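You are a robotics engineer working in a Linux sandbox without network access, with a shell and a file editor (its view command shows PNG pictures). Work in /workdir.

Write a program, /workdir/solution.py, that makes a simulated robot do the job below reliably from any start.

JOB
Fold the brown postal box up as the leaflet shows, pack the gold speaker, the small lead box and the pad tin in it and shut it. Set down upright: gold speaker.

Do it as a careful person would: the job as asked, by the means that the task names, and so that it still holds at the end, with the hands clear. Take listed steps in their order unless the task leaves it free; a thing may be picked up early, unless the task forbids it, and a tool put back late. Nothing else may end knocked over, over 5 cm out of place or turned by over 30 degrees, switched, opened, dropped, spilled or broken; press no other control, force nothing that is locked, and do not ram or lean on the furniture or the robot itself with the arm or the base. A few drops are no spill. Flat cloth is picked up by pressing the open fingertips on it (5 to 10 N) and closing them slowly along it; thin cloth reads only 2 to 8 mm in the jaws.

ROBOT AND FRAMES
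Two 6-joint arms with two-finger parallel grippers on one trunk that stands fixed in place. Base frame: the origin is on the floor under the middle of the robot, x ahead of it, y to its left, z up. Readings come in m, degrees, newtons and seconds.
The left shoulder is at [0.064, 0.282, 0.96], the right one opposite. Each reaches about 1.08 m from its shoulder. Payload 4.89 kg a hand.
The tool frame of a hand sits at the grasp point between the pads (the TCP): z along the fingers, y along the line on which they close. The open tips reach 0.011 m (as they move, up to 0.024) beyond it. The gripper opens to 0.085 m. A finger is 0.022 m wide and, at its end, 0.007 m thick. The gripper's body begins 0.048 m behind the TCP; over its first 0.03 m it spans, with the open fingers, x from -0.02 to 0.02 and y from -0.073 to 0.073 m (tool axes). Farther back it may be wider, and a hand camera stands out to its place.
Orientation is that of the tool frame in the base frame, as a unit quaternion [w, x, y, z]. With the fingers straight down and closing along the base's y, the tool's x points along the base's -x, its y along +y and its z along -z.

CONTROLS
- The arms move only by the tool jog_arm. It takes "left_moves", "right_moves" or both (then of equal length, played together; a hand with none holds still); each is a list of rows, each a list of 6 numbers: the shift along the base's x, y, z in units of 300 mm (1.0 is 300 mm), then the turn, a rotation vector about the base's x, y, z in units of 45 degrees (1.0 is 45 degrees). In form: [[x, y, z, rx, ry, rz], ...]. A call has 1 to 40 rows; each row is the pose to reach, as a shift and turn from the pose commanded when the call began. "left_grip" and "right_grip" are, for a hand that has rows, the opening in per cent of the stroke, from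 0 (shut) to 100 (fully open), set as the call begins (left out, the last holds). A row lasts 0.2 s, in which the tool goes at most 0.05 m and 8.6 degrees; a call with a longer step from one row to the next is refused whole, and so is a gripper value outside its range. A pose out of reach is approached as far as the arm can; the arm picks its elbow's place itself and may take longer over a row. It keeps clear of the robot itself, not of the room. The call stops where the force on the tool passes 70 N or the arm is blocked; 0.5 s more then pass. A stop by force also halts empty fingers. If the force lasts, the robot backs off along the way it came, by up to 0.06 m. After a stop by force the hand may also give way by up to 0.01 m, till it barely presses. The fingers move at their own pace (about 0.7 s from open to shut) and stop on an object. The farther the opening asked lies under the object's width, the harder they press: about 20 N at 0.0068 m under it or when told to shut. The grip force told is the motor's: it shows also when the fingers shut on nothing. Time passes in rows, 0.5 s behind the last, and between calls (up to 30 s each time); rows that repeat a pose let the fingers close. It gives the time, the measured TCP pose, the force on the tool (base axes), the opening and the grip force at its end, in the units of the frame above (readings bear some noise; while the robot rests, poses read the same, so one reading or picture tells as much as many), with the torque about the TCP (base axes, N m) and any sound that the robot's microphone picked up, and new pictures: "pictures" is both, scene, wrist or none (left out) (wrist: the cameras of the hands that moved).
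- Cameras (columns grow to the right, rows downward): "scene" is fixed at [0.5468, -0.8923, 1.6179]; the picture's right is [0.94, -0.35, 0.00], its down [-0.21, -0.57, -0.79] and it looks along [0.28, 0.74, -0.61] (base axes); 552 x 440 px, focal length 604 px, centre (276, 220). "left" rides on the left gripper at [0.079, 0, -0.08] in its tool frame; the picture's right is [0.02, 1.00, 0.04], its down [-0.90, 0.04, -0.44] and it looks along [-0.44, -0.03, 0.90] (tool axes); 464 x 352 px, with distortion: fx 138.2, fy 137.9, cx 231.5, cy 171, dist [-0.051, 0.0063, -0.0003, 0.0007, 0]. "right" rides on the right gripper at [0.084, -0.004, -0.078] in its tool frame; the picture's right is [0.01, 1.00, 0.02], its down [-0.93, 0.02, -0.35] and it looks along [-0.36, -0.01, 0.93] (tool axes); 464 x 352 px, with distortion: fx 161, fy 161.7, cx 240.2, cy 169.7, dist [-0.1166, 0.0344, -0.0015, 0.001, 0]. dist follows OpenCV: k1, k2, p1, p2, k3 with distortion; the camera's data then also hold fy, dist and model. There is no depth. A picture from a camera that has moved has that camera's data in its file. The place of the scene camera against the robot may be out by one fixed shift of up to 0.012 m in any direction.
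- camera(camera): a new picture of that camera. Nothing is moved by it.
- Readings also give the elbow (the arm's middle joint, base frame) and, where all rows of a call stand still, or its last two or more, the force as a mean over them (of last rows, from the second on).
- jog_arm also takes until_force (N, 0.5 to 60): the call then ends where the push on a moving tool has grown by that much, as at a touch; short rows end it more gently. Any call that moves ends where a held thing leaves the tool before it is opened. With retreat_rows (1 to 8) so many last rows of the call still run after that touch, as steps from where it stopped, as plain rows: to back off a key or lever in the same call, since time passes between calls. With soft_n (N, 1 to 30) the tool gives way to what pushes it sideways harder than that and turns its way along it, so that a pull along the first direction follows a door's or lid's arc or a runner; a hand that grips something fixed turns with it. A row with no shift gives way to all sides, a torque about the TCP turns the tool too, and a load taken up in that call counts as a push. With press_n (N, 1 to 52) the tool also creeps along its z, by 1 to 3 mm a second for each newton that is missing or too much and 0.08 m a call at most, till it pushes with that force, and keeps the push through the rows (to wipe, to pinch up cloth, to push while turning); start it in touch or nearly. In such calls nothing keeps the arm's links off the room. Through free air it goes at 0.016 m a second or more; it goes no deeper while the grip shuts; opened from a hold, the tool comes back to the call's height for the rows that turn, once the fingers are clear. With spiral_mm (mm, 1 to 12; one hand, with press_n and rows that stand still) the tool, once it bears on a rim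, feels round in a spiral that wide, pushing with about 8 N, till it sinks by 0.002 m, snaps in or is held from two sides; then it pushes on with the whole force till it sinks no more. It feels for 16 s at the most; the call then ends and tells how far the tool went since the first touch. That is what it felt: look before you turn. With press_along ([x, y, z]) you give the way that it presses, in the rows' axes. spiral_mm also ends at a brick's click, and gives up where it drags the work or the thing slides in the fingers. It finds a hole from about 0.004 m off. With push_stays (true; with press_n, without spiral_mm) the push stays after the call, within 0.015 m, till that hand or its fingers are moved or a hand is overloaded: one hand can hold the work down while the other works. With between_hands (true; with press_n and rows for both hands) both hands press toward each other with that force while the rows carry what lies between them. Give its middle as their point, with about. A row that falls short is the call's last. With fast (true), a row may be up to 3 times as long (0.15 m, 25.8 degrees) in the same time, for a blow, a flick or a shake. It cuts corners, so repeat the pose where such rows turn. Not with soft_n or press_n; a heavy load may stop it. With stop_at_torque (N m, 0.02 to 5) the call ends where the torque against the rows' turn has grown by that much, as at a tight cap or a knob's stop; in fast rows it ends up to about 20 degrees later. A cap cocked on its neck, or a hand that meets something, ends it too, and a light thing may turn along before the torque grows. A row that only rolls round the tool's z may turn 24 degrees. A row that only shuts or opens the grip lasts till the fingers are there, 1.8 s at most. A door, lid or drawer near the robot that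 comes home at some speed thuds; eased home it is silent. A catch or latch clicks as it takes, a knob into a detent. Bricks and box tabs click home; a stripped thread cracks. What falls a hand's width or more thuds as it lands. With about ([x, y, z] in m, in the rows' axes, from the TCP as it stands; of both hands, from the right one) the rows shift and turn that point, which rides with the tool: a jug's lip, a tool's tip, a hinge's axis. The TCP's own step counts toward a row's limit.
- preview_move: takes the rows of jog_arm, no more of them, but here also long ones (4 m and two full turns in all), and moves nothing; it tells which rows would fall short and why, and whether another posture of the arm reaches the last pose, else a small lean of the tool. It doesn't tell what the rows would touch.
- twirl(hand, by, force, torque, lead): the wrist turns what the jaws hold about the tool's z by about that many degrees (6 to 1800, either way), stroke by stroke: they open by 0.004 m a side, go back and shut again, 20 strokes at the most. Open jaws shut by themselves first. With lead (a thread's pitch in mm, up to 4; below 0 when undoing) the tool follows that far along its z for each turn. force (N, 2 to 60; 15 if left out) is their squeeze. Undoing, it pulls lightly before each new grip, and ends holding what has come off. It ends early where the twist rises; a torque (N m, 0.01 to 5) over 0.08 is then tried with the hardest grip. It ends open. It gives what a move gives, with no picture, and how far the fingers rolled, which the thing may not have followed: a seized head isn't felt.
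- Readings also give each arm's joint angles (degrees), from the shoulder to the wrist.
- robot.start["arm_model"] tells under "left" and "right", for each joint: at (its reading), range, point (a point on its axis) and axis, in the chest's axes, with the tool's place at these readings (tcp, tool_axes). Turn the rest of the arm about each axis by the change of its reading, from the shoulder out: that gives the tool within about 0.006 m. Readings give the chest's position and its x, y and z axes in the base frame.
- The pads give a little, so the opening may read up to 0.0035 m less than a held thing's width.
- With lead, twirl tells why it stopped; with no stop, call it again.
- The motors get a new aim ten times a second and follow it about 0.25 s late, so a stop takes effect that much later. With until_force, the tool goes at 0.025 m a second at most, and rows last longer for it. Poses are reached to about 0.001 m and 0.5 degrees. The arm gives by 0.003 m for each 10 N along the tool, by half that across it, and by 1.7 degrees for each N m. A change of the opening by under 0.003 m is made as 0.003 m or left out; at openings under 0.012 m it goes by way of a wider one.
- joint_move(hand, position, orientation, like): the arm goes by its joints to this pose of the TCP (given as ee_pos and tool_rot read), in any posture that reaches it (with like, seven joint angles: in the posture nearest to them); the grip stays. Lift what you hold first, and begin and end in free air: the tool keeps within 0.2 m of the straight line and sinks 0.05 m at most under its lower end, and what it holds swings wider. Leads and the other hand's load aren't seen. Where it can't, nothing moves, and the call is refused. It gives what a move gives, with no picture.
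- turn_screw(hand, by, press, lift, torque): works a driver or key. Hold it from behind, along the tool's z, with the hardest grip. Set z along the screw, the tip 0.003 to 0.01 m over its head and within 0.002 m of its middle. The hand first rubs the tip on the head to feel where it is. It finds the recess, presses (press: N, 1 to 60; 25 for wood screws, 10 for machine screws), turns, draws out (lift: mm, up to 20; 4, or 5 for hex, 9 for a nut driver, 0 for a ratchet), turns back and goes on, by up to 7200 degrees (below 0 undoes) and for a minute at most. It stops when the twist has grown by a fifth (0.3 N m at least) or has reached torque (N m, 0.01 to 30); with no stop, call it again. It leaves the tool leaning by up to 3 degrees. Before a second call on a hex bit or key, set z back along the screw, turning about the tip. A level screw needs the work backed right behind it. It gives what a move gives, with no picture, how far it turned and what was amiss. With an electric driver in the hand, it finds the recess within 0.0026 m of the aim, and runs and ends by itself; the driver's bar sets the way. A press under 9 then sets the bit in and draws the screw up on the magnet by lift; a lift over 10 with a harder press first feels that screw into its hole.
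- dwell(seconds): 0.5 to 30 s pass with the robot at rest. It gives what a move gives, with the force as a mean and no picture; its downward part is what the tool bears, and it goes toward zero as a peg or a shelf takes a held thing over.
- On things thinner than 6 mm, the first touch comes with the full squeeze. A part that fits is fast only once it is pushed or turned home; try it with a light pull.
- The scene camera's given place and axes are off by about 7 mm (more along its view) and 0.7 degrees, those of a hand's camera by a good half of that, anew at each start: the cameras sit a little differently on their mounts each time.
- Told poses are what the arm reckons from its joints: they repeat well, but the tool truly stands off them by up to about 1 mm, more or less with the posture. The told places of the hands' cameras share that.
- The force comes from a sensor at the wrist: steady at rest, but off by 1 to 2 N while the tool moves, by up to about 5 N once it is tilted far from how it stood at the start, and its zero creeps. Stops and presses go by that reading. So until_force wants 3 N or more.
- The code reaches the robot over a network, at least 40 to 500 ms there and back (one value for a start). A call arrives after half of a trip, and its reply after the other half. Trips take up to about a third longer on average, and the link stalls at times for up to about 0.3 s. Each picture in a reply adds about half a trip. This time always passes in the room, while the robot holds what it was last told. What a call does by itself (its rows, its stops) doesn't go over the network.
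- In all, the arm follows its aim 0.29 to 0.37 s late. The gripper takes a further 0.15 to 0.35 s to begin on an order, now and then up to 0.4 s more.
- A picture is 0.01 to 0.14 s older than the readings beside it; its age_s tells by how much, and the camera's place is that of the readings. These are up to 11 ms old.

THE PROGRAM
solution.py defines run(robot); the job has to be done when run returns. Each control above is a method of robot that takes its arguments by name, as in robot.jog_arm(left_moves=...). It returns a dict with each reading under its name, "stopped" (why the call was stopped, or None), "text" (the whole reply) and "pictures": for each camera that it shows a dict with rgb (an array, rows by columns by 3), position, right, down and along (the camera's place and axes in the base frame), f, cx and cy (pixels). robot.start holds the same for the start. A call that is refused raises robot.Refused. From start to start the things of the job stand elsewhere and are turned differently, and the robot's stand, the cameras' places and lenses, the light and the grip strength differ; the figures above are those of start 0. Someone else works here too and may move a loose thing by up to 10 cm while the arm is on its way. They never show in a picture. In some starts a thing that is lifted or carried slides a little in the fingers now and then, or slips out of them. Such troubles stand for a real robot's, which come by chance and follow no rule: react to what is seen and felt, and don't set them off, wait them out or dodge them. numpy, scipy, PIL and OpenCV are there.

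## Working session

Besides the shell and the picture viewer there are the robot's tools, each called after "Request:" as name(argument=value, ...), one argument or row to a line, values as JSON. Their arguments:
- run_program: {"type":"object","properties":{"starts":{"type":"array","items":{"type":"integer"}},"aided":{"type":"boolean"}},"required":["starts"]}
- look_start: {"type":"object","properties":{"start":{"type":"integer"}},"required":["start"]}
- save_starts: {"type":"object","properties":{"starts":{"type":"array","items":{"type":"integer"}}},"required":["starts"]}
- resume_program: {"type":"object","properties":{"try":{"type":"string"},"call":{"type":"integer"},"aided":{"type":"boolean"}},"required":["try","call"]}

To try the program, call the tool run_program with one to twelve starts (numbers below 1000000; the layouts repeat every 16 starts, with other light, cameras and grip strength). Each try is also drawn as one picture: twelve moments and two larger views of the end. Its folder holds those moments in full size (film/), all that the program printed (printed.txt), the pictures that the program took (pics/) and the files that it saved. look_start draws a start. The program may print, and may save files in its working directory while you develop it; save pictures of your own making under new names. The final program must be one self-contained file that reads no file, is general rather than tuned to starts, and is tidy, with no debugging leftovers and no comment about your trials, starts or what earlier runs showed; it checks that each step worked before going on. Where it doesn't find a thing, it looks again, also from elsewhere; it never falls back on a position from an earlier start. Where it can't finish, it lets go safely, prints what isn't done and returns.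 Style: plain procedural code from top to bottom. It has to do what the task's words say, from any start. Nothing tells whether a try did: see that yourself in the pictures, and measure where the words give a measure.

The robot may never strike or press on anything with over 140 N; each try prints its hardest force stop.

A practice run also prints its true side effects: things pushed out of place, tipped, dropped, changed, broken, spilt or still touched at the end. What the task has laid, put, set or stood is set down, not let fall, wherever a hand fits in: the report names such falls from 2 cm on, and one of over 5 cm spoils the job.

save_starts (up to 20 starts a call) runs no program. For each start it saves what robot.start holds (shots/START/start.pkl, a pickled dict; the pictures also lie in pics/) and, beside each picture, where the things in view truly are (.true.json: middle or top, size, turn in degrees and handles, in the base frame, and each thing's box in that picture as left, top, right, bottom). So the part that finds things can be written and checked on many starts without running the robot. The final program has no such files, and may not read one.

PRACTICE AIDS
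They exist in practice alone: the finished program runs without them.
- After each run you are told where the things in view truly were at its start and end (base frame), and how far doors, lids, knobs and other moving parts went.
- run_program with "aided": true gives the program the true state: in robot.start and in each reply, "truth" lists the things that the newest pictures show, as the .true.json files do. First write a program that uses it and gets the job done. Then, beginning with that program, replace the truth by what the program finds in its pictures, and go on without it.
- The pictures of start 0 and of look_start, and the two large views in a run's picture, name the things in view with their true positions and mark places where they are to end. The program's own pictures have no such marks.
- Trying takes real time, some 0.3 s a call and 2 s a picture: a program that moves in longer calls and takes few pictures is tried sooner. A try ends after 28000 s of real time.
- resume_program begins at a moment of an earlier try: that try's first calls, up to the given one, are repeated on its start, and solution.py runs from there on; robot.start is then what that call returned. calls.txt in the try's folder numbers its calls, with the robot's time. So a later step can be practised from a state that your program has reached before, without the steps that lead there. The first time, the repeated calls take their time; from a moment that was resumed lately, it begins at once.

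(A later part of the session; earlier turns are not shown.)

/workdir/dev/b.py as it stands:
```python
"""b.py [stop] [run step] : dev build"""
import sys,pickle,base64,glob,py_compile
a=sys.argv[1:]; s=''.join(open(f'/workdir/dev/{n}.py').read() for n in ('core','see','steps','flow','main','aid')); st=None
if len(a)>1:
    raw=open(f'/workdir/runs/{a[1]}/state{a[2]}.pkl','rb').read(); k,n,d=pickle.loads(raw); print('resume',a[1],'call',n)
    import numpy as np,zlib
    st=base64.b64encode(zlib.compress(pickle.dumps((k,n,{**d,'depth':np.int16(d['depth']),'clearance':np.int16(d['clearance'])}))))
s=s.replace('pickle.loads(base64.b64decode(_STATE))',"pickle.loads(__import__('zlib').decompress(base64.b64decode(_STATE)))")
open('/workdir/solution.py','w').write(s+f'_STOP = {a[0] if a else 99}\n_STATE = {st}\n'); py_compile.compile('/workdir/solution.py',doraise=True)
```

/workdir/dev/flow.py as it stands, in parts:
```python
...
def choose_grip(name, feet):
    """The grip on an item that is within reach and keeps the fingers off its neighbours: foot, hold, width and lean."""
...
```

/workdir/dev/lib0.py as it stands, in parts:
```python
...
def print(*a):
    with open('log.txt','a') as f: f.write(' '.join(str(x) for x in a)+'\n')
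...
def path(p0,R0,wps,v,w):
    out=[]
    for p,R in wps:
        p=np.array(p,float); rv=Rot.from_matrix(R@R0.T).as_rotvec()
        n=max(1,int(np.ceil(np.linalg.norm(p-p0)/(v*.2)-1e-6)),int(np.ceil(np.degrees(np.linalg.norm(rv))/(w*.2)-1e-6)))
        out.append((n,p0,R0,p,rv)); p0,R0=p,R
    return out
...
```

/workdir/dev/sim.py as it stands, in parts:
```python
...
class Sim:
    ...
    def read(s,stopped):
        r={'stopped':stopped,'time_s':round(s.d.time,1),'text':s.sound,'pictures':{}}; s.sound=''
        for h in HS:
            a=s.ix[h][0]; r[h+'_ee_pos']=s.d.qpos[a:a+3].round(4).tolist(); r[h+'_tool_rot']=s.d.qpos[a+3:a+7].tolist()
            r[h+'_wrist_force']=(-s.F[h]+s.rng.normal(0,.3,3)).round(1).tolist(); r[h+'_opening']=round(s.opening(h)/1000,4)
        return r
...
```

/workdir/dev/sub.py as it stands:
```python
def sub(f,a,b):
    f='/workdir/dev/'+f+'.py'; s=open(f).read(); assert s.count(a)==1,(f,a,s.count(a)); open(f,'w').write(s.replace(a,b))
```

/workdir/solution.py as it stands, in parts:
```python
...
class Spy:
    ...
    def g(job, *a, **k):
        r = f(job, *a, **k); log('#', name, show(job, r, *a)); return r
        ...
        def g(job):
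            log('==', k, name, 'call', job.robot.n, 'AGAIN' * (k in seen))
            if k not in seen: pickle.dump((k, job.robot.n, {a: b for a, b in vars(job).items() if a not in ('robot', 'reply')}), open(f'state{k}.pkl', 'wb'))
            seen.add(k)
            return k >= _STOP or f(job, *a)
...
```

```bash
cd /workdir && cat dev/see.py
```

```text
def make_view(job, hand, picture):
    """The picture with its camera's data; colours are in units of the table's, the brighter part of the first picture."""
    pose = shift(*1000 * np.array(picture["position"]))
    pose[:3, :3] = Rotation.from_matrix(np.transpose([picture["right"], picture["down"], picture["along"]])).as_matrix()
    image = np.float32(picture["rgb"])
    part = image[:2 * len(image) // 3].reshape(-1, 3)
    light = part[:, 1] + part[:, 2]
    white = job.white.setdefault(hand, np.median(part[light >= np.percentile(light, 55)], axis=0))
    return SimpleNamespace(hand=hand, pose=pose, image=image, colours=image / white, dist=picture.get("dist", [0] * 5),
                           focal=np.array([picture["f"], picture.get("fy", picture["f"])]),
                           centre=np.array([picture["cx"], picture["cy"]]) - 0.5)


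def transform(pose, points):
    return np.asarray(points) @ pose[:3, :3].T + pose[:3, 3]


def project(job, view, points):
    """Pixels of points in the base frame; points out of sight land far outside the picture."""
    mount = job.mount[view.hand]
    local = (transform(np.linalg.inv(view.pose), points) - mount[:3]) @ Rotation.from_rotvec(mount[3:], degrees=True).as_matrix()
    x, y = np.moveaxis(local[..., :2] / np.maximum(local[..., 2:], 1), -1, 0).clip(-9, 9)
    k1, k2, p1, p2, k3 = view.dist
    square = x * x + y * y
    gain = 1 + square * (k1 + square * (k2 + square * k3))
    bent = np.stack([x * gain + 2 * p1 * x * y + p2 * (square + 2 * x * x),
                     y * gain + 2 * p2 * x * y + p1 * (square + 2 * y * y)], -1)
    return np.where(((square < 5) & (local[..., 2] > 10))[..., None], bent * view.focal + view.centre, -999)


def sample(image, pixels):
    return cv2.remap(image, np.float32(pixels), None, cv2.INTER_LINEAR)


def warmth(colours):
    return (colours[..., 0] - colours[..., 2]) / (colours[..., 0] + colours[..., 2] + 20)


def panels(job):
    """Frame and outline of each panel of the box as it is folded now."""
    L, W, H, lid, flap = job.L, job.W, job.H, job.lid, job.flap

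    def strip(length, half, taper=0):
        return [(0, -half), (length, taper - half), (length, half - taper), (0, half)]
    plan = [("front", "floor", 0, -W / 2, -90, strip(H, L / 2)),
            ("top", "front", H, 0, 0, strip(6.6, L / 2 - 4)),
            ("inner", "top", 6.6, 0, 0, strip(H - 1.5, L / 2 - 4)),
            ("back", "floor", 0, W / 2, 90, strip(H, L / 2)),
            ("lid", "back", H, 0, 0, strip(lid, L / 2 - 5)),
            ("flap", "lid", lid, 0, 0, strip(flap, L / 2 - 10, 11))]
    for side in -1, 1:
        curve = [(0, .05), (.3, .105), (.6, .24), (.82, .39), (1, .55), (1, .78), (0, .95)]
        plan += [(("side", side), "floor", side * L / 2, 0, 90 - 90 * side, strip(H, W / 2 - 3.5)),
                 (("tab", side), "inner", H - 1.5, side * 0.285 * L, 0, strip(3, 0.095 * L)),
                 (("wing", side), "lid", 0, side * (5 - L / 2), -90 * side, [(a * flap, side * b * lid) for a, b in curve])]
        for end, ear in (-1, 0.31 * L), (1, 60.5):
            shape = [(0, 2.5), (ear, 2.5), (ear, H - 11), (0.68 * ear, H - 2), (0, H - 2)]
            plan.append((("ear", side, end), ("side", side), 0, side * end * (W / 2 - 3.5), 90 * side * end,
                         [(a, -side * end * b) for a, b in shape]))
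    floor = job.box @ shift(0, W / 2, CARD / 2) @ turn("x", -job.folds.get("tipped", 0)) @ shift(0, -W / 2, 0)
    found = {"floor": (floor, np.array(strip(L, W / 2)) - [L / 2, 0])}
    for name, parent, x, y, outward, outline in plan:
        found[name] = found[parent][0] @ shift(x, y, 0) @ turn("z", outward) @ turn("y", -job.folds.get(name, 0)), np.array(outline)
    return found


def faces(job):
    return [transform(frame, np.c_[outline, np.full(len(outline), level)])
            for frame, outline in panels(job).values() for level in (-CARD / 2, CARD / 2)]


def borders(polygons, count=12):
    """Points along the edges of each polygon."""
    parts = np.arange(count)[:, None] / count
    return [(p[:, None] + (np.roll(p, -1, 0) - p)[:, None] * parts).reshape(-1, 3) for p in polygons]


def silhouette(job, view, polygons, zoom=1):
    mask = np.zeros(np.multiply(view.image.shape[:2], zoom), np.uint8)
    for border in borders(polygons):
        pixels = project(job, view, border)
        pixels = pixels[pixels[:, 0] != -999]
        if len(pixels) > 2:
            cv2.fillPoly(mask, [np.int32(16 * zoom * pixels)], 1, shift=4)
    return mask


def match_edges(job, view, reach):
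    """Pairs points on the outline of the modelled box with the card's edge within reach (mm) of them."""
    polygons = faces(job)
    points = np.vstack(borders(polygons))
    pixels = project(job, view, points)
    along = np.roll(pixels, -1, 0) - pixels
    normal = along[:, ::-1] * [1, -1] / (np.linalg.norm(along, axis=1, keepdims=True) + 1e-9)
    mask = cv2.morphologyEx(silhouette(job, view, polygons, 6), cv2.MORPH_CLOSE, np.ones((19, 19)))
    ahead, behind = (sample(mask, 6 * (pixels + way * normal)[None])[0] for way in (0.25, -0.25))
    normal[ahead > behind] *= -1
    index = np.flatnonzero((ahead != behind) & ((np.arange(len(points)) + 1) % 12 > 2))
    if not len(index):
        return index, pixels[index], normal[index]
    scale = view.focal[0] / np.linalg.norm(job.box[:3, 3] - view.pose[:3, 3])
    steps = np.arange(-int(4 * reach * scale) - 12, int(4 * reach * scale) + 13) / 4
    colours = sample(view.image, pixels[index, None] + normal[index, None] * steps[:, None])
    inside, outside = colours[:, :-20], colours[:, 20:]
    rise = gaussian_filter1d(colours[..., 2], 2.5, order=1)[:, 10:-10]
    rise *= (warmth(inside) - warmth(outside) > 0.08) & (outside[..., 2] > 1.15 * inside[..., 2]) & (inside[..., 0] > 0.25 * outside[..., 0])
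    best = rise[:, 1:-1].argmax(1) + 1
    before, peak, after = (rise[np.arange(len(index)), best + k] for k in (-1, 0, 1))
    good = (np.minimum(before, after) > 0) & (peak >= np.maximum(before, after))
    offset = steps[best + 10] + (after - before) / (8 * (2 * peak - before - after) + 1e-9)
    return index[good], (pixels[index] + normal[index] * offset[:, None])[good], normal[index][good]


def fit_box(job, views, loose=(), height_doubt=0):
    """Fits the box's place and loose creases to the views; with a height_doubt, also its size and the camera mounts."""
    def misfit(change):
        values = start.copy()
        values[free] += change * spread[free]
        job.box = shift(*values[:3]) @ turn("z", values[3])
        set_size(job, *values[4:7])
        job.mount = {"left": values[7:13], "right": values[13:19]}
        job.folds.update(zip(loose, values[19:]))
        points = np.vstack(borders(faces(job)))
        return np.concatenate([((project(job, view, points[index]) - seen) * normal).sum(1)
                               for view, (index, seen, normal) in zip(views, matches)])
    start = np.r_[job.box[:3, 3], heading(job.box), job.L, job.W, job.H, job.mount["left"], job.mount["right"],
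                  [job.folds.get(name, 0) for name in loose]]
    spread = np.r_[15, 15, height_doubt, 5, (height_doubt > 0) * np.array([15, 15, 5] + [3, 3, 4, .4, .4, .4] * 2), [12] * len(loose)]
    free = spread > 0
    change = np.zeros(free.sum())
    for reach in 24, 12, 6, 4, 3:
        matches = [match_edges(job, view, reach) for view in views]
        errors = misfit(change)
        slopes = np.transpose([(misfit(change + step) - errors) / 0.01 for step in 0.01 * np.eye(len(change))])
        origin = errors - slopes @ change
        for tolerance in np.geomspace(reach / 3, 0.7, 5):
            weighted = slopes.T / (1 + (errors / tolerance) ** 2)
            change = np.linalg.solve(weighted @ slopes + np.eye(len(change)), -weighted @ origin)
            errors = origin + slopes @ change
        errors = misfit(change)
    return np.sum(np.abs(errors) < 1)


def photograph(job, hand):
    return make_view(job, hand, job.robot.camera(camera=hand)["pictures"][hand])


def table_cells(height):
    x, y = np.mgrid[0:1300:CELL, -600:900:CELL]
    return np.dstack([x, y, np.full(x.shape, height)])


def read_map(cells, points):
    return map_coordinates(cells, np.moveaxis((points - table_cells(0)[0, 0])[..., :2] / CELL, -1, 0), order=1)


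def card_evidence(view):
    """1 where the picture shows card, -1 where it shows something else and 0 where a dark hand hides it."""
    colours = view.colours
    tint = warmth(150 * colours)
    return np.float32(np.where((tint > 0.12) & (colours[..., 0] > 0.2), 1, -1.0 * (colours.max(-1) > 0.4)))


def search_box(job, views, turns, span):
    """Moves the model, by span at most, to where it best covers the card seen; tells whether it found such a place."""
    cells = table_cells(job.box[2, 3])
    evidence = [sample(card_evidence(view), project(job, view, cells)) for view in views]
    start, found = job.box, []
    for angle in turns:
        job.box = start @ turn("z", angle)
        polygons = [p - start[:3, 3] for p in faces(job)]
        score = -9.0 * (np.linalg.norm(cells - start[:3, 3], axis=-1) > span)
        for view, seen in zip(views, evidence):
            eye = (view.pose - start)[:3, 3]
            shape = footprint([eye + (p - eye) * eye[2] / np.maximum(eye[2] - p[:, 2:], 50) for p in polygons])
            score += overlap(seen, 1.5 * shape - 0.5 * cv2.dilate(shape, np.ones((7, 7)))) / shape.sum() / len(views)
        best = np.unravel_index(score.argmax(), score.shape)
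        found.append((score[best], shift(*cells[best] - start[:3, 3]) @ job.box))
    score, job.box = max(found + [(0.2, start)], key=lambda entry: entry[0])
    job.score = score
    return job.box is not start


def footprint(polygons):
    shape = np.zeros((241, 241), np.float32)
    for polygon in polygons:
        cv2.fillPoly(shape, [np.int32(16 * (polygon[:, 1::-1] / CELL + 120))], 1, shift=4)
    return shape


def overlap(cells, shape):
    return cv2.filter2D(np.float32(cells), -1, shape, borderType=cv2.BORDER_CONSTANT)


def map_table(job, views):
    """Finds how far each cell lies behind the table's front edge, and how far from other things."""
    cells = table_cells(job.box[2, 3])
    own = np.zeros(cells.shape[:2], np.float32)
    for polygon in faces(job):
        cv2.fillPoly(own, [np.int32((polygon - cells[0, 0])[:, 1::-1] / CELL + 0.5)], 1)
    near_own = cv2.dilate(own, np.ones((7, 7))) > 0
    plain, marked, step = (np.zeros(own.shape) for _ in range(3))
    for view in views:
        local = transform(np.linalg.inv(view.pose), cells)
        pixels = project(job, view, cells)
        colours = sample(cv2.GaussianBlur(view.colours, (0, 0), 0.7), pixels)
        light = np.log(colours.mean(-1) + 0.1)
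        hidden = (colours.max(-1) == 0) | ((local[..., 1] > 0) & (colours.max(-1) < 0.4) & (warmth(150 * colours) < 0.1))
        visible = (cv2.dilate(np.uint8(hidden), np.ones((11, 11))) == 0) & (local[..., 1] < 0.4 * local[..., 2])
        ahead, across = np.gradient(light)
        busy = ((np.hypot(ahead, across) > 0.035) | (warmth(150 * colours) > 0.1)) & ~near_own | (warmth(150 * colours) < -0.15)
        plain += visible & ~busy
        marked += visible & busy
        step += np.clip(ahead, -0.08, 0.08) * (visible & ~near_own & (cells[..., 0] > 175))
    lines = []
    for angle in np.arange(-15, 15.5, 0.5):
        depth = cells @ [cos(angle), sin(angle), 0]
        votes, bounds = np.histogram(depth, np.arange(100 + CELL / 2, job.box[:3, 3] @ [cos(angle), sin(angle), 0], CELL), weights=step)
        lines.append((votes.max(), angle, bounds[votes.argmax()] + CELL / 2))
    _, angle, edge = max(lines)
    job.depth = cells @ [cos(angle), sin(angle), 0] - edge
    taken = np.uint8((marked > 0) & (marked >= plain) & (job.depth > 25))
    count, labels, stats, _ = cv2.connectedComponentsWithStats(taken)
    taken[stats[labels, cv2.CC_STAT_AREA] < 12] = 0
    taken = cv2.morphologyEx(taken, cv2.MORPH_CLOSE, cv2.getStructuringElement(cv2.MORPH_ELLIPSE, (15, 15)))
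    job.clearance = CELL * cv2.distanceTransform(1 - taken, cv2.DIST_L2, 5)


def top_patterns(name, colours, x, y):
    """Pairs of a colour's share in each cell and the weights with which it belongs on the top of an item."""
    red, green, blue = np.moveaxis(colours, -1, 0)
    tint = warmth(150 * colours)

    def weights(distance, surround):
        inside = np.clip(0.5 - distance / 3, 0, 1)
        around = np.clip(3 - distance / 3, 0, 1) - inside
        return inside / inside.sum() - surround * around / around.sum()
    if name == "gold speaker":
        gold = np.clip((red - blue - 0.15) / 0.25, 0, 1) * (tint > 0.38) * (green > 0.56 * red)
        return [(gold, weights(np.hypot(x, y) - 24, 0.6))]
    if name == "pad tin":
        label = (green > 1.08 * red) & (green > 1.12 * blue) & (green > 0.35)
        return [(label, weights(np.hypot(x, y) - 18.5, 0.8))]
    orange = (green < 0.8 * red) & (red - green > 0.9 * (green - blue)) & (red > 0.5)
    white = np.clip((colours.min(-1) - 0.4) / 0.6, 0, 1)
    return [(orange, weights(np.maximum(abs(x) - 18, abs(y + 14.5) - 8.5), 0.7)),
            (white, weights(np.maximum(abs(x) - 18, abs(y - 8.5) - 14.5), 0.3))]


def spot_item(job, view, name, near, span):
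    """Pose of the foot of an item that stands within span of a place, or None if the view doesn't show it."""
    cell = span / 70
    x, y = np.mgrid[-70:71, -70:71] * cell
    cells = np.dstack([x + near[0], y + near[1], np.full(x.shape, job.box[2, 3] + 4 + ITEMS[name].height)])
    colours = sample(view.colours, project(job, view, cells))
    x, y = np.mgrid[-int(40 / cell):int(40 / cell) + 1, -int(40 / cell):int(40 / cell) + 1] * cell
    found = []
    for angle in [0] if ITEMS[name].round else range(0, 360, 3):
        patterns = top_patterns(name, colours, x * cos(angle) + y * sin(angle), y * cos(angle) - x * sin(angle))
        score = np.prod([overlap(share, weights).clip(0) for share, weights in patterns], axis=0) ** (1 / len(patterns))
        best = np.unravel_index(score.argmax(), score.shape)
        found.append((score[best], shift(*cells[best][:2], job.box[2, 3] + 4) @ turn("z", angle)))
    score, pose = max(found, key=lambda entry: entry[0])
    job.debug = score
    return pose if score > 0.42 else None


def set_size(job, length, width, height):
    job.L, job.W, job.H = length, width, height
    job.lid, job.flap = width - 9.8, height - 7.5


def read_fold(job, view, name, expected):
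    """The angle of a crease at which the modelled box best covers the card in the view."""
    evidence, scores = card_evidence(view), {}
    for angle in range(0, 130, 5):
        job.folds[name] = angle
        scores[angle] = np.sum(silhouette(job, view, faces(job)) * evidence) - abs(angle - expected) / 2
    job.folds[name] = max(scores, key=scores.get)
    return job.folds[name]


def apart(a, b):
    """The farthest that a point near the box lies from itself in these two poses."""
    return np.linalg.norm((a - b)[:2, 3]) + 100 * np.linalg.norm((a - b)[:2, 0])


def locate(job, views, loose=()):
    """Finds the box anew and tells how far it has moved."""
    before = job.box
    if not search_box(job, views, range(-45, 46, 3), 150):
        return np.inf
    fit_box(job, views, loose)
    return apart(before, job.box)


def in_place(job, views):
    """Tells whether the views show the box where it is thought to be."""
    before, folds = job.box, dict(job.folds)
    moved = locate(job, views, list(folds))
    job.box, job.folds = before, folds
    return moved < 9
```

```bash
cd /workdir && cat dev/steps.py
```

```text
def polar(radius, angle):
    return radius * np.array([cos(angle), 0, sin(angle)])


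def crease_frame(job, x, y, outward):
    return job.box @ shift(x, y, 0) @ turn("z", outward)


def travel(job, hand, pose, grip=None, height=110, rest=0):
    start, *way = route(job, hand, pose, height)
    if distance(job.aim[hand], start) > 1:
        move(job, hand, [start], rest=1)
        if distance(job.aim[hand], measured(job, hand)) > 2.5:
            job.aim[hand] = measured(job, hand)
    move(job, hand, way, grip, rest=rest)


def hold_down(job, hand, y, lean, raised=0):
    """Presses the box to the table with shut fingers that lean out of the other hand's way."""
    side = 1 if hand == "right" else -1
    pose = job.box @ shift(0, y, CARD) @ turn("x", side * lean) @ shift(0, side * 5, 0) @ fingers(0, 180)
    if distance(measured(job, hand), pose) < 12 and force(job, hand)[2] > 15:
        return True
    radius = y - job.W / 2
    arc = [shift(*job.box[:3, 1] * radius * (cos(a) - 1)) @ up(pose, 6 + radius * sin(a)) for a in np.linspace(raised, 0, 1 + raised // 6)]
    travel(job, hand, arc[0], 0, height=180 if raised else 110)
    move(job, hand, arc, speed=50, rest=1)
    free = force(job, hand)
    pressed = press(job, hand, DOWN, 30, 17, 32)
    move(job, hand, [shift(*(force(job, hand) - free)[:2] / 2.2, 0) @ job.aim[hand]])
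    return pressed


def lift_edge(job, hand, frame, camera, width, angle, preload=7, shrink=0):
    def pose(point):
        return frame @ shift(*point) @ turn("y", 5) @ shift(-42.5, 0, 0) @ fingers(85, camera)
    radius = width - 3
    if preload:
        travel(job, hand, pose([width + 10, 0, 6]), 85, rest=2)
        if press(job, hand, DOWN, 4, 8.5, 10.5):
            frame = up(frame, measured(job, hand)[2, 3] - pose([0, 0, 0])[2, 3])
        move(job, hand, [pose([width + 9, 0, 0])], speed=30, rest=1)
        press(job, hand, -frame[:3, 0], preload, 11, 24)
        radius = width + (job.aim[hand] - pose([width, 0, 0]))[:3, 3] @ frame[:3, 0]
    else:
        move(job, hand, [pose([width + 12, 0, 20]), pose([width + 8, 0, 1]), pose([radius, 0, 1])], speed=60)
    move(job, hand, [pose(polar(radius - shrink * min(1, a / 25), a)) for a in np.linspace(4, angle, 11)], speed=60, rest=2)
    move(job, hand, [pose(polar(width + 14, a)) for a in np.linspace(angle, 35, 3)], speed=100)


def push_over(job, frame, camera, width, angle, lean=10, tilt=0, begin=12, rest=4):
    def pose(a, clear=0):
        point = polar(width, a) + polar(CARD / 2, a - 90) - polar(14, max(a, 90 - lean)) + [clear, 0, CARD / 2]
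        point[2] = max(point[2], 12 * sin(lean)) + 11 * abs(sin(tilt))
        poses = [frame @ shift(*point) @ turn("y", b) @ turn("x", tilt) @ shift(6.5, 0, 0) @ fingers(0, camera) for b in range(lean, -3, -1)]
        return next((p for p in poses if body_room("left", p) > 0), poses[-1])
    start = pose(begin, 3 + 25 * sin(lean))
    travel(job, "left", start @ shift(0, 0, -45), 0, height=0 if begin < 30 else 110, rest=4)
    move(job, "left", [start] + [pose(a) for a in np.linspace(begin + 3, angle, 16)], speed=100, rest=rest)
    move(job, "left", [pose(a) for a in np.linspace(angle, min(60, angle / 2.5), 7)[1:]])


def fold_ear(job, side, end):
    hinge = job.box @ shift(side * job.L / 2, end * (job.W / 2 - 3.5), 0) @ turn("y", side * 6) @ shift(0, 0, job.H - 23)

    def pose(angle, gap, lead=11):
        return (hinge @ turn("z", end * (90 + side * angle)) @ shift(job.H - 17, 0, 0)
                @ fingers(gap, 90 - 90 * side + end * side * lead * abs(cos(angle))))
    travel(job, "left", pose(-20, 56, 0), 56)
    move(job, "left", [pose(-15, 8)], 8, speed=20, rest=2)
    move(job, "left", [pose(a, 8) for a in np.linspace(-15, 157, 26)], rest=2)
    move(job, "left", [pose(a, 8, 0) for a in np.linspace(150, 85, 10)])
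    move(job, "left", [pose(85, 3, 0)], 0, rest=4)
    caught = opening(job, "left") > 1.5
    move(job, "left", [pose(82, 8, 0)], 18, rest=3)
    return caught


def front_point(job, wall, bend, reach):
    return polar(job.H, wall) + polar(6.6, wall + bend / 2) + polar(reach, wall + bend) + polar(CARD / 2, wall + bend - 90) + [0, 0, CARD / 2]


def roll_front(job, x=20):
    H = job.H
    frame = crease_frame(job, x, -job.W / 2, -90)
    lift_edge(job, "right", frame @ shift(H + 3, 0, 0), 90, H + 3, 47, shrink=1)
    lift_edge(job, "right", frame, 90, 2 * H + 6, 70, preload=0, shrink=5)

    def pose(wall, bend, lean, reach, gap):
        point = front_point(job, wall, bend, H) - polar(H - reach, max(wall + bend, 90 - lean))
        back = np.interp(wall + bend + lean, [150, 190], [6.5, 0])
        return frame @ shift(*point) @ turn("y", lean) @ shift(gap / 2 + back, 0, 0) @ fingers(gap, 90)
    start = shift(*6 * frame[:3, 0]) @ pose(13, 0, 3, H - 16, 0)
    move(job, "right", [up(start, 90)], 0, rest=4)
    keys = np.array([(14, 0, 3), (55, 0, 25), (84, 15, 30), (91, 40, 35), (88, 68, 38), (76, 90, 40)])
    keys = np.vstack([np.linspace(a, b, 5)[:-1] for a, b in zip(keys, keys[1:])] + [keys[-1:]])
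    move(job, "right", [start] + [pose(*key, 42, 0) for key in keys[1:5]], speed=70)
    move(job, "right", [pose(*keys[4], 42, 58)], 58, speed=40, rest=1)
    move(job, "right", [pose(*key, 42, 58) for key in keys[5:]], speed=70)
    for wall, bend, lean, reach in (81, 100, 32, 37), (85, 114, 22, 33), (88, 132, 10, 32), (90, 150, 2, 34), (90, 167, 0, 39):
        if np.linalg.norm(force(job, "right")) > 45:
            return False
        if force(job, "right")[2] > 15:
            move(job, "right", [job.aim["right"]], opening(job, "right") + 6, rest=2)
        gap = (CARD / 2 + 42 * cos(wall) - front_point(job, wall, bend, reach)[0]) / cos(lean)
        move(job, "right", [pose(wall, bend, lean, reach, gap)], gap, speed=50)
    pinch = pose(90, 180, 0, 40, 10)
    for _ in range(8):
        move(job, "right", [pinch], 0, speed=30, rest=5)
        if opening(job, "right") < 11:
            return opening(job, "right") > 7.5
        pinch, gap = pose(90, 180, 0, H - 12, 10), min(45, opening(job, "right") + 15)
        move(job, "right", [job.aim["right"]], gap, rest=2)
        move(job, "right", [shift(*(5 - gap / 2) * frame[:3, 0]) @ pinch], speed=30, rest=1)
    return False


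def press(job, hand, direction, push, first, limit):
    start, free = job.aim[hand], force(job, hand)
    depth = first
    while depth <= limit:
        move(job, hand, [shift(*depth * direction) @ start], speed=40, rest=2)
        missing = push - (free - force(job, hand)) @ direction
        if missing < 0.2 * push:
            return True
        depth += max(1.5, missing / 2.2)
    return False


def heading(pose):
    return np.degrees(np.arctan2(pose[1, 0], pose[0, 0]))


def front_rim(job, x):
    return job.box @ shift(x, -job.W / 2 + 3.3, job.H + CARD)


def seat_tabs(job):
    """Presses the rolled wall's tabs into their slots: first with the wall pinched, to line them up, then with it loose."""
    pose = front_rim(job, 22 - job.L / 2) @ shift(0, 1, 0) @ turn("z", -35) @ turn("y", -32) @ shift(5, 0, 0) @ fingers(0, 90)
    pinch = up(wall_grip(job), min(0, (measured(job, "right") - wall_grip(job))[2, 3]))
    travel(job, "left", up(pose, 12), 0)
    for _ in range(3):
        move(job, "right", [pinch], 0, rest=4)
        press(job, "left", DOWN, 50, 20, 42)
        move(job, "right", [pinch], 14, rest=4)
        move(job, "left", [up(job.aim["left"], (force(job, "left")[2] - 60) / 3)], speed=30, rest=3)
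        move(job, "left", [up(pose, 12)], speed=60, rest=1)
        peek(job, "right")
        if "click" in job.sounds:
            return True
    return False


def raise_back(job):
    frame = crease_frame(job, -55, job.W / 2, 90)
    span = job.H + job.lid
    lift_edge(job, "left", frame @ shift(span, 0, 0), 90, job.flap, 60, shrink=1)

    def pose(radius, angle, lean=45, gap=3):
        return frame @ shift(*polar(radius, angle)) @ shift(0, 0, CARD / 2) @ turn("y", lean) @ shift(0, 0, job.flap - 22) @ fingers(gap, 90)
    move(job, "left", [up(pose(span + 45, 0, gap=40), 50)], 40)
    move(job, "left", [pose(span + 45, 0, gap=40), pose(span, 0, gap=40)], speed=70)
    move(job, "left", [pose(span, 0)], 0, rest=6)
    if opening(job, "left") < 1.5:
        return False
    press(job, "left", frame[:3, 0], 5, 4, 14)
    radius = span + (job.aim["left"] - pose(span, 0))[:3, 3] @ frame[:3, 0]
    move(job, "left", [pose(radius, a, np.interp(a, [35, 97], [45, 10])) for a in np.linspace(0, 97, 20)], speed=100, rest=2)
    peek(job, "right")
    move(job, "left", [pose(radius, a, np.interp(a, [35, 97], [0, 10])) for a in np.linspace(97, 40, 12)] + [pose(span, 36, 0), pose(span, 36, 25)], speed=100)
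    move(job, "left", [job.aim["left"]], 85, rest=4)
    move(job, "left", [job.aim["left"] @ shift(0, 0, -50), shift(*150 * frame[:3, 0]) @ up(job.aim["left"], 40)])
    return True


def shut_lid(job, bent=110, lever=42):
    start = lid_pusher(job, 20, job.lid - 22)
    travel(job, "left", shift(*70 * job.box[:3, 1]) @ start, 0, height=200)
    path = [lid_pusher(job, a, np.interp(a, [60, 115], [job.lid - 22, lever])) for a in np.linspace(25, 148, 22)]
    move(job, "left", [start] + path, speed=100)
    start = flap_pusher(job, 143, 35)
    move(job, "right", [job.aim["right"] @ shift(0, 0, -20), job.aim["right"] @ shift(25, 0, -30), shift(*-25 * job.box[:3, 1]) @ start, start], speed=60)
    move(job, "right", [flap_pusher(job, 143, f) for f in np.linspace(40, bent, 10)], speed=60, rest=1)
    peek(job)
    give = {hand: shift(*(job.aim[hand] - measured(job, hand))[:3, 3]) for hand in HANDS}
    angles = np.linspace(143, 162, 8)
    move_hands(job, {"left": [give["left"] @ lid_pusher(job, a + 3, lever) for a in angles], "right": [give["right"] @ flap_pusher(job, a, bent) for a in angles]}, speed=60, rest=1)
    move(job, "right", [shift(*-15 * job.box[:3, 1]) @ job.aim["right"], job.aim["right"] @ shift(40, 0, -50)], speed=60)
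    peek(job)
    move(job, "left", [lid_pusher(job, a, lever) for a in np.linspace(169, 184, 7)], speed=40, rest=10)
    peek(job)
    move(job, "left", [up(job.aim["left"], 30)], speed=30)


def hold_rim(job):
    pose = front_rim(job, -55) @ shift(0, -4.8, 0) @ turn("x", 33) @ shift(0, 1, 0) @ fingers(0, 270)
    travel(job, "right", up(pose, 10), 0, rest=2)
    return press(job, "right", DOWN, 18, 16, 28)


def wall_grip(job):
    return front_rim(job, 20) @ shift(0, 0, -39) @ fingers(10, 0)


def take_front(job):
    path = []
    for tipped in np.linspace(58, 0, 13):
        back, _, height = polar(job.W - 8, 180 - tipped) + polar(job.H + CARD, 90 - tipped)
        path.append(job.box @ shift(20, job.W / 2 + back, height) @ turn("x", min(tipped, 12)) @ shift(0, -42.5, -18) @ fingers(85, 0))
    travel(job, "right", path[0], 85, height=180)
    move(job, "right", path, speed=70)
    for gap in 55, 30, 10:
        move(job, "right", [front_rim(job, 20) @ shift(0, 5 - gap / 2, -30) @ fingers(gap, 0)], gap, speed=30, rest=1)
    move(job, "right", [wall_grip(job)], speed=30)
    move(job, "right", [wall_grip(job)], 0, rest=4)
    caught = 7 < opening(job, "right") < 12
    move(job, "right", [wall_grip(job)], 40, rest=4)
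    return caught


def lid_point(job, angle, reach):
    return polar(job.H, min(angle, 90)) + polar(reach, angle) + [0, 0, CARD / 2]


def lid_pusher(job, angle, reach):
    lean = np.interp(angle, [110, 145, 180], [52, 30, 12])
    point = lid_point(job, angle, job.lid) + polar(CARD / 2, angle - 90) - polar(job.lid - reach, max(angle, 90 - lean))
    back = np.interp(angle + lean, [160, 200], [6, -5])
    return crease_frame(job, 0, job.W / 2, 90) @ shift(*point) @ turn("y", lean) @ shift(back, 0, 0) @ fingers(0, 90)


def flap_pusher(job, angle, flap):
    point = lid_point(job, angle, job.lid) + polar(job.flap - 16, angle + flap) + polar(CARD / 2, angle + flap - 90)
    return crease_frame(job, 0, job.W / 2, 90) @ shift(*point) @ turn("y", -10) @ shift(-11, 0, 0) @ fingers(0, 180)


def side_frame(job, side):
    return crease_frame(job, side * job.L / 2, job.W / 2 - 30, 90 - 90 * side)


def route(job, hand, pose, height):
    """A way to the pose over this height above the table, on which the wrist rolls the way that it can."""
    start, goal = (up(p, max(0, job.box[2, 3] + height + tip_length(0) - p[2, 3])) for p in (job.aim[hand], pose))
    roll = wrist_roll(hand, goal) - wrist_roll(hand, start)
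    return [start, blend(start @ turn("z", -roll / 2), goal @ turn("z", roll / 2), 0.5), goal, pose]
```

```bash
cd /workdir && cat dev/flow.py
```

```text
def find_blank(job):
    for x in 580, 700, 460:
        move_hands(job, {hand: [lookout(hand, [*job.aim[hand][:2, 3], 1100]), lookout(hand, [x, y, 1100], 270)]
                         for hand, y in zip(HANDS, (480, -140))}, dict.fromkeys(HANDS, 85), rest=1)
        views = [photograph(job, hand) for hand in HANDS]
        move_hands(job, {"left": [lookout("left", [x, 170, 1100], 270)], "right": [lookout("right", [450, -250, 1100])]}, rest=1)
        views.append(photograph(job, "left"))
        job.box, job.mount = shift(x, 170, 750), dict.fromkeys(HANDS, np.zeros(6))
        set_size(job, 200, 130, 61)
        if search_box(job, views, range(0, 360, 5), 700) and fit_box(job, views, height_doubt=20) > 200:
            map_table(job, views)
            if calibrate(job):
                return True
    return False


def crowding(job, pivot, angle, margin, extra):
    """For each cell: how much the box would crowd other things, the robot or the table's edge with its pivot there."""
    polygons = [transform(turn("z", angle) @ np.linalg.inv(pivot), polygon) for polygon in faces(job) + extra]
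    nearest = table_cells(0)[..., 0] + np.vstack(polygons)[:, 0].min()
    return (overlap(np.clip(1 - job.clearance / margin, 0, 1) ** 2, footprint(polygons)) * margin
            + np.maximum(0, 200 - nearest) ** 2 + np.maximum(0, job.L / 2 + 6 - job.depth) ** 2)


def awkwardness(job, pivot):
    """For each cell: how bad a place to work at it is for the pivot of the box."""
    x, y, _ = np.moveaxis(table_cells(0) - (np.linalg.inv(job.box) @ pivot)[:3, 3], -1, 0)
    hand = transform(job.box, [[a, b - job.W / 2 - 2 * job.H, 0] for a, b in ((-15, 0), (15, 0), (15, -50), (-15, -50))])
    too_near = np.maximum(0, 380 + job.L / 2 + job.H - x)
    too_far = np.maximum(0, np.hypot(x + 20 - SHOULDERS["right"][0], y - job.W / 2 - SHOULDERS["right"][1]) - 900)
    return crowding(job, pivot, 0, 50, [hand]) + np.hypot(x - 555, y - 140) + too_near ** 2 / 2 + 2 * too_far ** 2


def plan_drag(job, pivot):
    """Poses by which the pivot of the flat box gets to a good place to work at, with the lid to the left."""
    cells = table_cells(job.box[2, 3])
    angles = [heading(pivot)] * 8 + list(np.linspace(heading(pivot), 0, 2 + int(abs(heading(pivot)) / 5))) + [0] * 8
    strides = np.sum(np.mgrid[-3:4, -3:4] ** 2, axis=0) ** 0.7
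    totals = [100 * np.linalg.norm(cells - pivot[:3, 3], axis=-1) ** 2]
    for angle in angles:
        totals.append(grey_erosion(totals[-1], structure=-strides) + crowding(job, pivot, angle, 25, []) / 10)
    i, j = np.unravel_index(np.argmin(totals.pop() + 3 * awkwardness(job, pivot)), job.depth.shape)
    path = []
    for angle, total in zip(angles[::-1], totals[::-1]):
        path.insert(0, shift(*cells[i, j]) @ turn("z", angle))
        di, dj = np.unravel_index(np.argmin(total[i - 3:i + 4, j - 3:j + 4] + strides), strides.shape)
        i, j = i + di - 3, j + dj - 3
    return [pivot] + [pose for before, pose in zip([pivot] + path, path) if apart(before, pose) > 0]


def drag(job, path):
    """Sets a fingertip of each hand into a notch of the flat box and slides it between them along the path."""
    motions = [pose @ np.linalg.inv(path[0]) for pose in path]
    options = []
    for side in -1, 1:
        notches = [(side * (job.L / 2 + 88 - job.H), job.W / 2 + 70, side * 22, 9),
                   (-side * (job.L / 2 + 7), -job.W / 2 - 0.31 * job.L - 9.5, -side * 10, -10)]
        for order in notches, notches[::-1]:
            tips, outward, score = {}, {}, 0
            for hand, (x, y, dx, dy) in zip(HANDS, order):
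                tips[hand] = sliding_tip(job, hand, transform(job.box, [x, y, 0]), motions)
                outward[hand] = shift(*job.box[:3, :2] @ [dx, dy])
                track = (motions @ tips[hand])[:, :3, 3]
                score += (np.sign(SHOULDERS[hand][1]) * track[:, 1] - 10 * np.maximum(0, 15 - read_map(job.depth, track))
                          - 400 * np.hypot(*tips[hand][:2, 2]))
            options.append((score.min(), tips, outward))
    _, tips, outward = max(options, key=lambda option: option[0])
    move_hands(job, {hand: [up(outward[hand] @ tips[hand], z) for z in (110, 60)] for hand in HANDS}, dict.fromkeys(HANDS, 0), rest=2)
    if locate(job, [photograph(job, hand) for hand in HANDS]) < 8:
        move_hands(job, {hand: [outward[hand] @ tips[hand]] for hand in HANDS}, speed=60, rest=1)
        move_hands(job, {hand: motions @ tips[hand] for hand in HANDS}, speed=70, rest=1)
        move_hands(job, {hand: [up(motions[-1] @ outward[hand] @ tips[hand], 5)] for hand in HANDS}, speed=60)
        job.box = motions[-1] @ job.box


def above_box(job, hand, x, y, height, camera=180):
    point = transform(job.box, [0, 55, 0]) + [x, y - 55, height]
    return lookout(hand, point, camera)


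def calibrate(job):
    """Feels the height of the flat box, and measures it and the cameras' mounts from several sides."""
    before = job.box
    move_hands(job, {"left": [above_box(job, "left", 0, 260, 200, 90)], "right": [above_box(job, "right", 0, -30, 180, 270)]},
               dict.fromkeys(HANDS, 85), rest=1)
    views = [photograph(job, hand) for hand in HANDS]
    move_hands(job, {"left": [above_box(job, "left", 0, 60, 230, 90)], "right": [above_box(job, "right", -60, -200, 200)]}, rest=1)
    views += [photograph(job, hand) for hand in HANDS]
    for y, height, camera in (100, 230, 180), (40, 150, 270), (0, 170, 180):
        move(job, "left", [above_box(job, "left", 0, y, height, camera)], rest=1)
        views.append(photograph(job, "left"))
    if locate(job, views[-1:]) > 20:
        return False
    move(job, "left", [up(shift(*job.box[:3, 3]) @ fingers(0, 180), 15)], 0, rest=3)
    touched = press(job, "left", DOWN, 8, 12, 28)
    job.box = up(job.box, measured(job, "left")[2, 3] - tip_length(0) - CARD - job.box[2, 3])
    move(job, "left", [up(job.aim["left"], 40), above_box(job, "left", 0, 120, 170)])
    return touched and fit_box(job, views, height_doubt=0.5) > 400 and apart(before, job.box) < 15


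def lay_ready(job):
    """Brings the flat box to where both hands can work on it."""
    for _ in range(6):
        path = plan_drag(job, job.box @ shift(0, 55, 0))
        askew = abs(heading(job.box))
        if askew < 3 and apart(path[0], path[-1]) < 15:
            return True
        drag(job, [pose for pose in path if abs(heading(pose)) >= askew * (1 - 1 / (1 + askew // 90))])
        if locate(job, stand_back(job)) == np.inf:
            break
    return False


def look_down(job, hand, x, y, height, camera):
    travel(job, hand, above_box(job, hand, x, y, height, camera), rest=1)
    return photograph(job, hand)


def fold_panel(job, name, frame, camera, width, angle, lean=10, tilt=0):
    """Overbends a panel to this angle, and looks whether it stays up when let go."""
    expected = 0.55 * angle - 10
    for _ in range(3):
        now = job.folds.get(name, 0)
        if now > expected - 20:
            break
        if now < 12:
            lift_edge(job, "left", frame, camera, width, 55)
        push_over(job, frame, camera, width, angle, lean, tilt, begin=max(12, now - 25), rest=10 if angle > 150 else 4)
        read_fold(job, look_down(job, "left", 0, (np.linalg.inv(job.box) @ frame)[1, 3] - 10, 160, 90), name, expected)
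    return job.folds[name] > expected - 20


def raise_sides(job):
    if not (hold_down(job, "right", 20 - job.W / 2, 32) and in_place(job, [photograph(job, "left")])):
        return False
    for side in -1, 1:
        if not fold_panel(job, ("side", side), side_frame(job, side), 90 * side, job.H, 166):
            return False
        job.folds["ear", side, 1] = job.folds["ear", side, -1] = -35
    return True


def turn_ears_in(job):
    for end, y, lean in (1, 20 - job.W / 2, 32), (-1, 12 - job.W / 2 - 2 * job.H, 25):
        sides = [side for side in (end, -end) if job.folds["ear", side, end] < 45]
        if (sides or end < 0) and not hold_down(job, "right", y, lean):
            return False
        if end < 0 and not in_place(job, [look_down(job, "left", 0, 60, 160, 180)]):
            return False
        for side in sides:
            if not (fold_ear(job, side, end) or fold_ear(job, side, end)):
                return False
            job.folds["ear", side, end] = 81
    for side in 1, -1:
        push_over(job, side_frame(job, side), 90 * side, job.H, 95, begin=55)
        job.folds["side", side] = 85
    job.sounds = ""
    return True


def lock_front(job):
    if "click" not in job.sounds:
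        if not hold_down(job, "left", job.W / 2 - 15, 38):
            return False
        if locate(job, [look_down(job, "right", 0, -110, 150, 0)], list(job.folds)) > 12:
            return False
        rolled = roll_front(job)
        peek(job)
        if not (rolled and seat_tabs(job)):
            return False
    job.folds.update(front=90, top=90, inner=90)
    return True


def draw_near(job):
    """Holds the box by its front wall and slides it to the right, as far as the right hand needs that to reach the lid."""
    move(job, "right", [wall_grip(job)], 0, rest=4)
    ahead = [[x, -job.W / 2 - y, 0] for x, y in ((-job.L / 2, 10), (20, 62), (job.L / 2, 10))]
    while (spare_reach("right", job.box @ shift(0, job.W / 2 + job.H + 20, 0) @ turn("x", 25) @ fingers(0, 180)) < 35
           and read_map(job.clearance, transform(job.box, ahead)).min() > 20):
        job.box = shift(0, -5, 0) @ job.box
    move(job, "right", [wall_grip(job), up(wall_grip(job), -4)], speed=100)


def crease_back(job):
    if distance(job.aim["right"], wall_grip(job)) > 25 and not take_front(job):
        return False
    draw_near(job)
    job.folds["flap"] = 16
    return raise_back(job) and read_fold(job, look_down(job, "left", 0, 400, 140, 270), "back", 30) > 12


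def fold_lid_edges(job):
    travel(job, "left", above_box(job, "left", 0, 400, 140, 270))
    move(job, "right", [job.aim["right"]], 40, rest=4)
    job.folds.update(back=34, tipped=34)
    if not (hold_down(job, "right", job.W / 2 + job.H + 20, 25, raised=60) and in_place(job, [photograph(job, "left")])):
        return False
    for side in -1, 1:
        frame = crease_frame(job, side * (job.L / 2 - 5), job.W / 2 + job.H + 0.67 * job.lid, 90 - 90 * side)
        if not fold_panel(job, ("wing", side), frame, 90 * side, job.flap, 180, 6, -14 * side):
            return False
    return fold_panel(job, "flap", crease_frame(job, -45, job.W / 2 + job.H + job.lid, 90), 90, job.flap, 103, 30)


def find_items(job, name):
    """Looks over the table for an item; gives the feet of all items seen with it."""
    edge = -read_map(job.depth, np.zeros((1, 3)))[0]
    for x, y in [(edge + depth, y) for depth in (220, 360, 100) for y in (-150, -330, 30, 200)]:
        travel(job, "right", lookout("right", [x + 30, min(y, job.box[1, 3]), job.box[2, 3] + 190]), 85, rest=1)
        view = photograph(job, "right")
        feet = {other: spot_item(job, view, other, [x, y], 230) for other in ITEMS}
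        if feet[name] is not None:
            return {other: foot for other, foot in feet.items() if foot is not None}
    return {}


def choose_grip(name, feet):
    """The grip on an item that is within reach and keeps the fingers off its neighbours: foot, hold, width and lean."""
    item, options = ITEMS[name], []
    for angle in range(0, 360, 10 if item.round else 90):
        foot, width = feet[name] @ turn("z", angle), item.widths[angle % 180 == 0]
        corners = transform(foot, [[x, y * (width / 2 + 24), 0] for x in (-12, 12) for y in (-1, -0.6, 0.6, 1)])
        room = min([45] + [np.linalg.norm(corners - feet[other][:3, 3], axis=1).min() for other in feet if other != name])
        if wall_room(job, foot[:3, 3]) > 0:
            room = min(room, 25 + wall_room(job, corners).min())
        for lean in 0, 8, 16, 24:
            hold = shift(0, 0, item.hold + 8 + 9 * sin(lean)) @ turn("y", -lean) @ shift(0, 0, -8) @ fingers(width, 0)
            roll = abs(wrist_roll("right", foot @ hold))
            score = (room + 3 * min(15, spare_reach("right", up(foot @ hold, 70))) - 0.2 * lean - 0.3 * width
                     - 0.02 * roll - 5 * max(0, roll - 150))
            options.append((score, foot, hold, width, lean))
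    return max(options, key=lambda option: option[0])[1:]


def pick(job, name, feet):
    """Takes hold of an item; gives the hand's pose against the item's foot and the hand's lean, or None."""
    for x, y in (-40, 0), (-5, 0), (-30, 45), (-30, -45):
        foot, hold, width, lean = choose_grip(name, feet)
        travel(job, "right", within_reach("right", foot @ shift(x, y, 70) @ hold), 85, rest=1)
        seen = spot_item(job, photograph(job, "right"), name, foot[:3, 3], 70)
        if seen is not None:
            feet[name] = seen
            if np.linalg.norm((seen - foot)[:3, 3]) < 15:
                break
    else:
        return None
    foot, hold, width, lean = choose_grip(name, feet)
    travel(job, "right", up(foot @ hold, 65 - ITEMS[name].hold), width + 22, height=60, rest=1)
    if not move(job, "right", [foot @ hold], until_force=8):
        return None
    for gap in np.arange(width + 1, width - 9, -3.1) if ITEMS[name].frail else [0]:
        move(job, "right", [foot @ hold], gap, rest=5)
        if job.reply["right_grip_force"] > 5:
            break
    if abs(opening(job, "right") - width) < 8:
        return hold, lean
    move(job, "right", [foot @ hold], width + 22, rest=4)
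    return None


def place(job, name, hold, lean):
    """Carries the item in the right hand to its place in the box, sets it down and looks whether it stands there."""
    x, y = {"gold speaker": (job.L / 2 - 44, -3), "small lead box": (44 - job.L / 2, 0), "pad tin": (0, job.W / 2 - 42)}[name]
    slot = shift(x, y, CARD) @ turn("z", 0 if lean and x >= 0 else 180) @ hold
    job.picked_at = job.aim["right"]
    for _ in range(3):
        travel(job, "right", up(job.box @ slot, job.H + 20), height=job.H + 25 + ITEMS[name].hold, rest=1)
        views = [photograph(job, hand) for hand in HANDS]
        if in_place(job, views):
            break
        locate(job, views, ["back"])
    if not set_down(job, job.box @ slot):
        return False
    target = transform(job.box, [x, y, 0])
    for aside in (-40, 0), (-5, 0), (-30, 30):
        move(job, "right", [within_reach("right", up(job.box @ slot, job.H + 40) @ shift(*aside, 0))], 85, rest=2)
        foot = spot_item(job, photograph(job, "right"), name, target, 70)
        if foot is not None:
            return np.linalg.norm(foot[:2, 3] - target[:2]) < 12
    return False


def pack(job, name):
    travel(job, "left", above_box(job, "left", 0, 290, 260))
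    feet = find_items(job, name)
    grip = feet and pick(job, name, feet)
    return bool(grip) and place(job, name, *grip)


def close_box(job):
    if not (hold_rim(job) and in_place(job, [look_down(job, "left", 0, 290, 260, 180)])):
        return False
    shut_lid(job)
    job.folds.update(back=88, lid=92, flap=88)
    views = stand_back(job)
    if read_fold(job, views[0], "lid", 92) > 84 and read_fold(job, views[0], "back", 88) > 70:
        return True
    job.folds.update(back=45, lid=45, flap=55)
    return False


def set_down(job, pose):
    """Lowers the item in the right hand till it bears, and lets go of it unless it meets something far above the pose."""
    if opening(job, "right") > 15 and move(job, "right", [up(pose, 8)], until_force=6):
        press(job, "right", DOWN, 3.5, 7, 18)
    if opening(job, "right") < 15 or measured(job, "right")[2, 3] > pose[2, 3] + 22:
        return False
    job.picked_at = None
    move(job, "right", [up(job.aim["right"], 1)], opening(job, "right") + 8, rest=4)
    move(job, "right", [up(pose, job.H + 15)], speed=100)
    return True


def sliding_tip(job, hand, point, motions):
    """Pose of the shut fingers on the table at a point, as upright as the arm can hold them through the motions."""
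    for lean in 0, 5, -5, 10, -10, 15, 20, 25:
        tip = min((leaning(hand, point, lean) @ fingers(0, heading(job.box) + camera) for camera in (90, 270)),
                  key=lambda pose: max(abs(wrist_roll(hand, moved)) for moved in motions @ pose))
        if all(spare_reach(hand, up(moved, 110)) > 15 and body_room(hand, moved) > 20 for moved in motions @ tip):
            break
    return up(tip, np.abs(tip[2, :2]) @ [11, 5.3] + 0.2)


def stand_back(job):
    """Takes both hands up clear of the box, and gives their views of it."""
    ways = {hand: route(job, hand, above_box(job, hand, 30, y, 170), 110) for hand, y in zip(HANDS, (180, -100))}
    move_hands(job, {hand: ways[hand][:1] for hand in HANDS}, speed=120)
    move_hands(job, {hand: ways[hand][1:] for hand in HANDS}, dict.fromkeys(HANDS, 85), rest=1)
    return [photograph(job, hand) for hand in HANDS]


def wall_room(job, points):
    """How far points lie inside the walls of the box."""
    return np.min([job.L / 2, job.W / 2 - 6] - np.abs(transform(np.linalg.inv(job.box), points)[..., :2]), axis=-1)


def stand_box(job):
    """Lowers the box, which tips while its lid is held down, back onto its floor."""
    travel(job, "left", above_box(job, "left", 0, 290, 260), 85)
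    take_front(job)
    view = look_down(job, "right", 60, 0, 170, 180)
    job.folds.update(back=32, lid=5, tipped=0)
    loose = ["back", "lid", "flap"] + [(name, side) for name in ("wing", "side") for side in (-1, 1)]
    return locate(job, [photograph(job, "left"), view], loose) < 15


def let_go(job):
    """Puts back an item that is still in the hand, frees the fingers and finds the box again."""
    if job.picked_at is not None and opening(job, "right") > 15 and job.reply["right_grip_force"] > 2:
        travel(job, "right", up(job.picked_at, 40), height=120)
        set_down(job, job.picked_at)
    job.picked_at = None
    move_hands(job, {hand: [measured(job, hand)] for hand in HANDS},
               {hand: opening(job, hand) + 15 for hand in HANDS if opening(job, hand) > 1.5}, speed=40, rest=4)
    locate(job, stand_back(job), list(job.folds))
```

```bash
cd /workdir && python3 - <<'E'
import sys; sys.path.insert(0,'dev')
from sub import sub
s=open('dev/flow.py').read()
s=s.replace('choose_grip(name, feet)','choose_grip(job, name, feet)').replace('SHOULDERS["right"][1]) - 900)','SHOULDERS["right"][1]) - 928)')
open('dev/flow.py','w').write(s)
E
python3 dev/b.py; python3 -m pyflakes solution.py 2>&1 | head; cat > dev/lint.py <<'E'
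"""undefined globals + arity check"""
import ast,sys,builtins,dis,types,inspect
src=open(sys.argv[1] if len(sys.argv)>1 else '/workdir/solution.py').read(); g={}
exec(compile(src,'s','exec'),g)
def walk(c):
    for i in dis.get_instructions(c):
        if i.opname=='LOAD_GLOBAL':
            used.add(i.argval)
            if i.argval not in g and not hasattr(builtins,i.argval): print('undefined',c.co_name,i.argval)
    for k in c.co_consts:
        if isinstance(k,types.CodeType): walk(k)
used=set(); walk(compile(src,'s','exec'))
t=ast.parse(src)
for n in ast.walk(t):
    if isinstance(n,ast.Call) and isinstance(n.func,ast.Name) and isinstance(g.get(n.func.id),types.FunctionType) and not any(isinstance(a,ast.Starred) for a in n.args) and all(k.arg for k in n.keywords):
        try: inspect.signature(g[n.func.id]).bind(*n.args,**{k.arg:0 for k in n.keywords})
        except TypeError as e: print('arity',n.lineno,n.func.id,e)
print('unused:',[f.name for f in t.body if isinstance(f,ast.FunctionDef) and f.name not in used])
for f in t.body:
    if isinstance(f,ast.FunctionDef):
        st={n.id for n in ast.walk(f) if isinstance(n,ast.Name) and isinstance(n.ctx,ast.Store)}|{a.arg for n in ast.walk(f) if isinstance(n,ast.arguments) for a in n.args}
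        ld={n.id for n in ast.walk(f) if isinstance(n,ast.Name) and isinstance(n.ctx,ast.Load)}
        if st-ld-{'_'}: print('unused local',f.name,st-ld-{'_'})
        sh=[n for n in st if isinstance(g.get(n),types.FunctionType)]
        if sh: print('shadows',f.name,sh)
E
python3 dev/lint.py
```

```text
python3.13: No module named pyflakes
unused: ['run', '_wrap', '_item']
shadows tip_length ['opening']
shadows fingers ['opening']
unused local map_table {'count'}
shadows top_patterns ['distance']
unused local _item {'view'}
```

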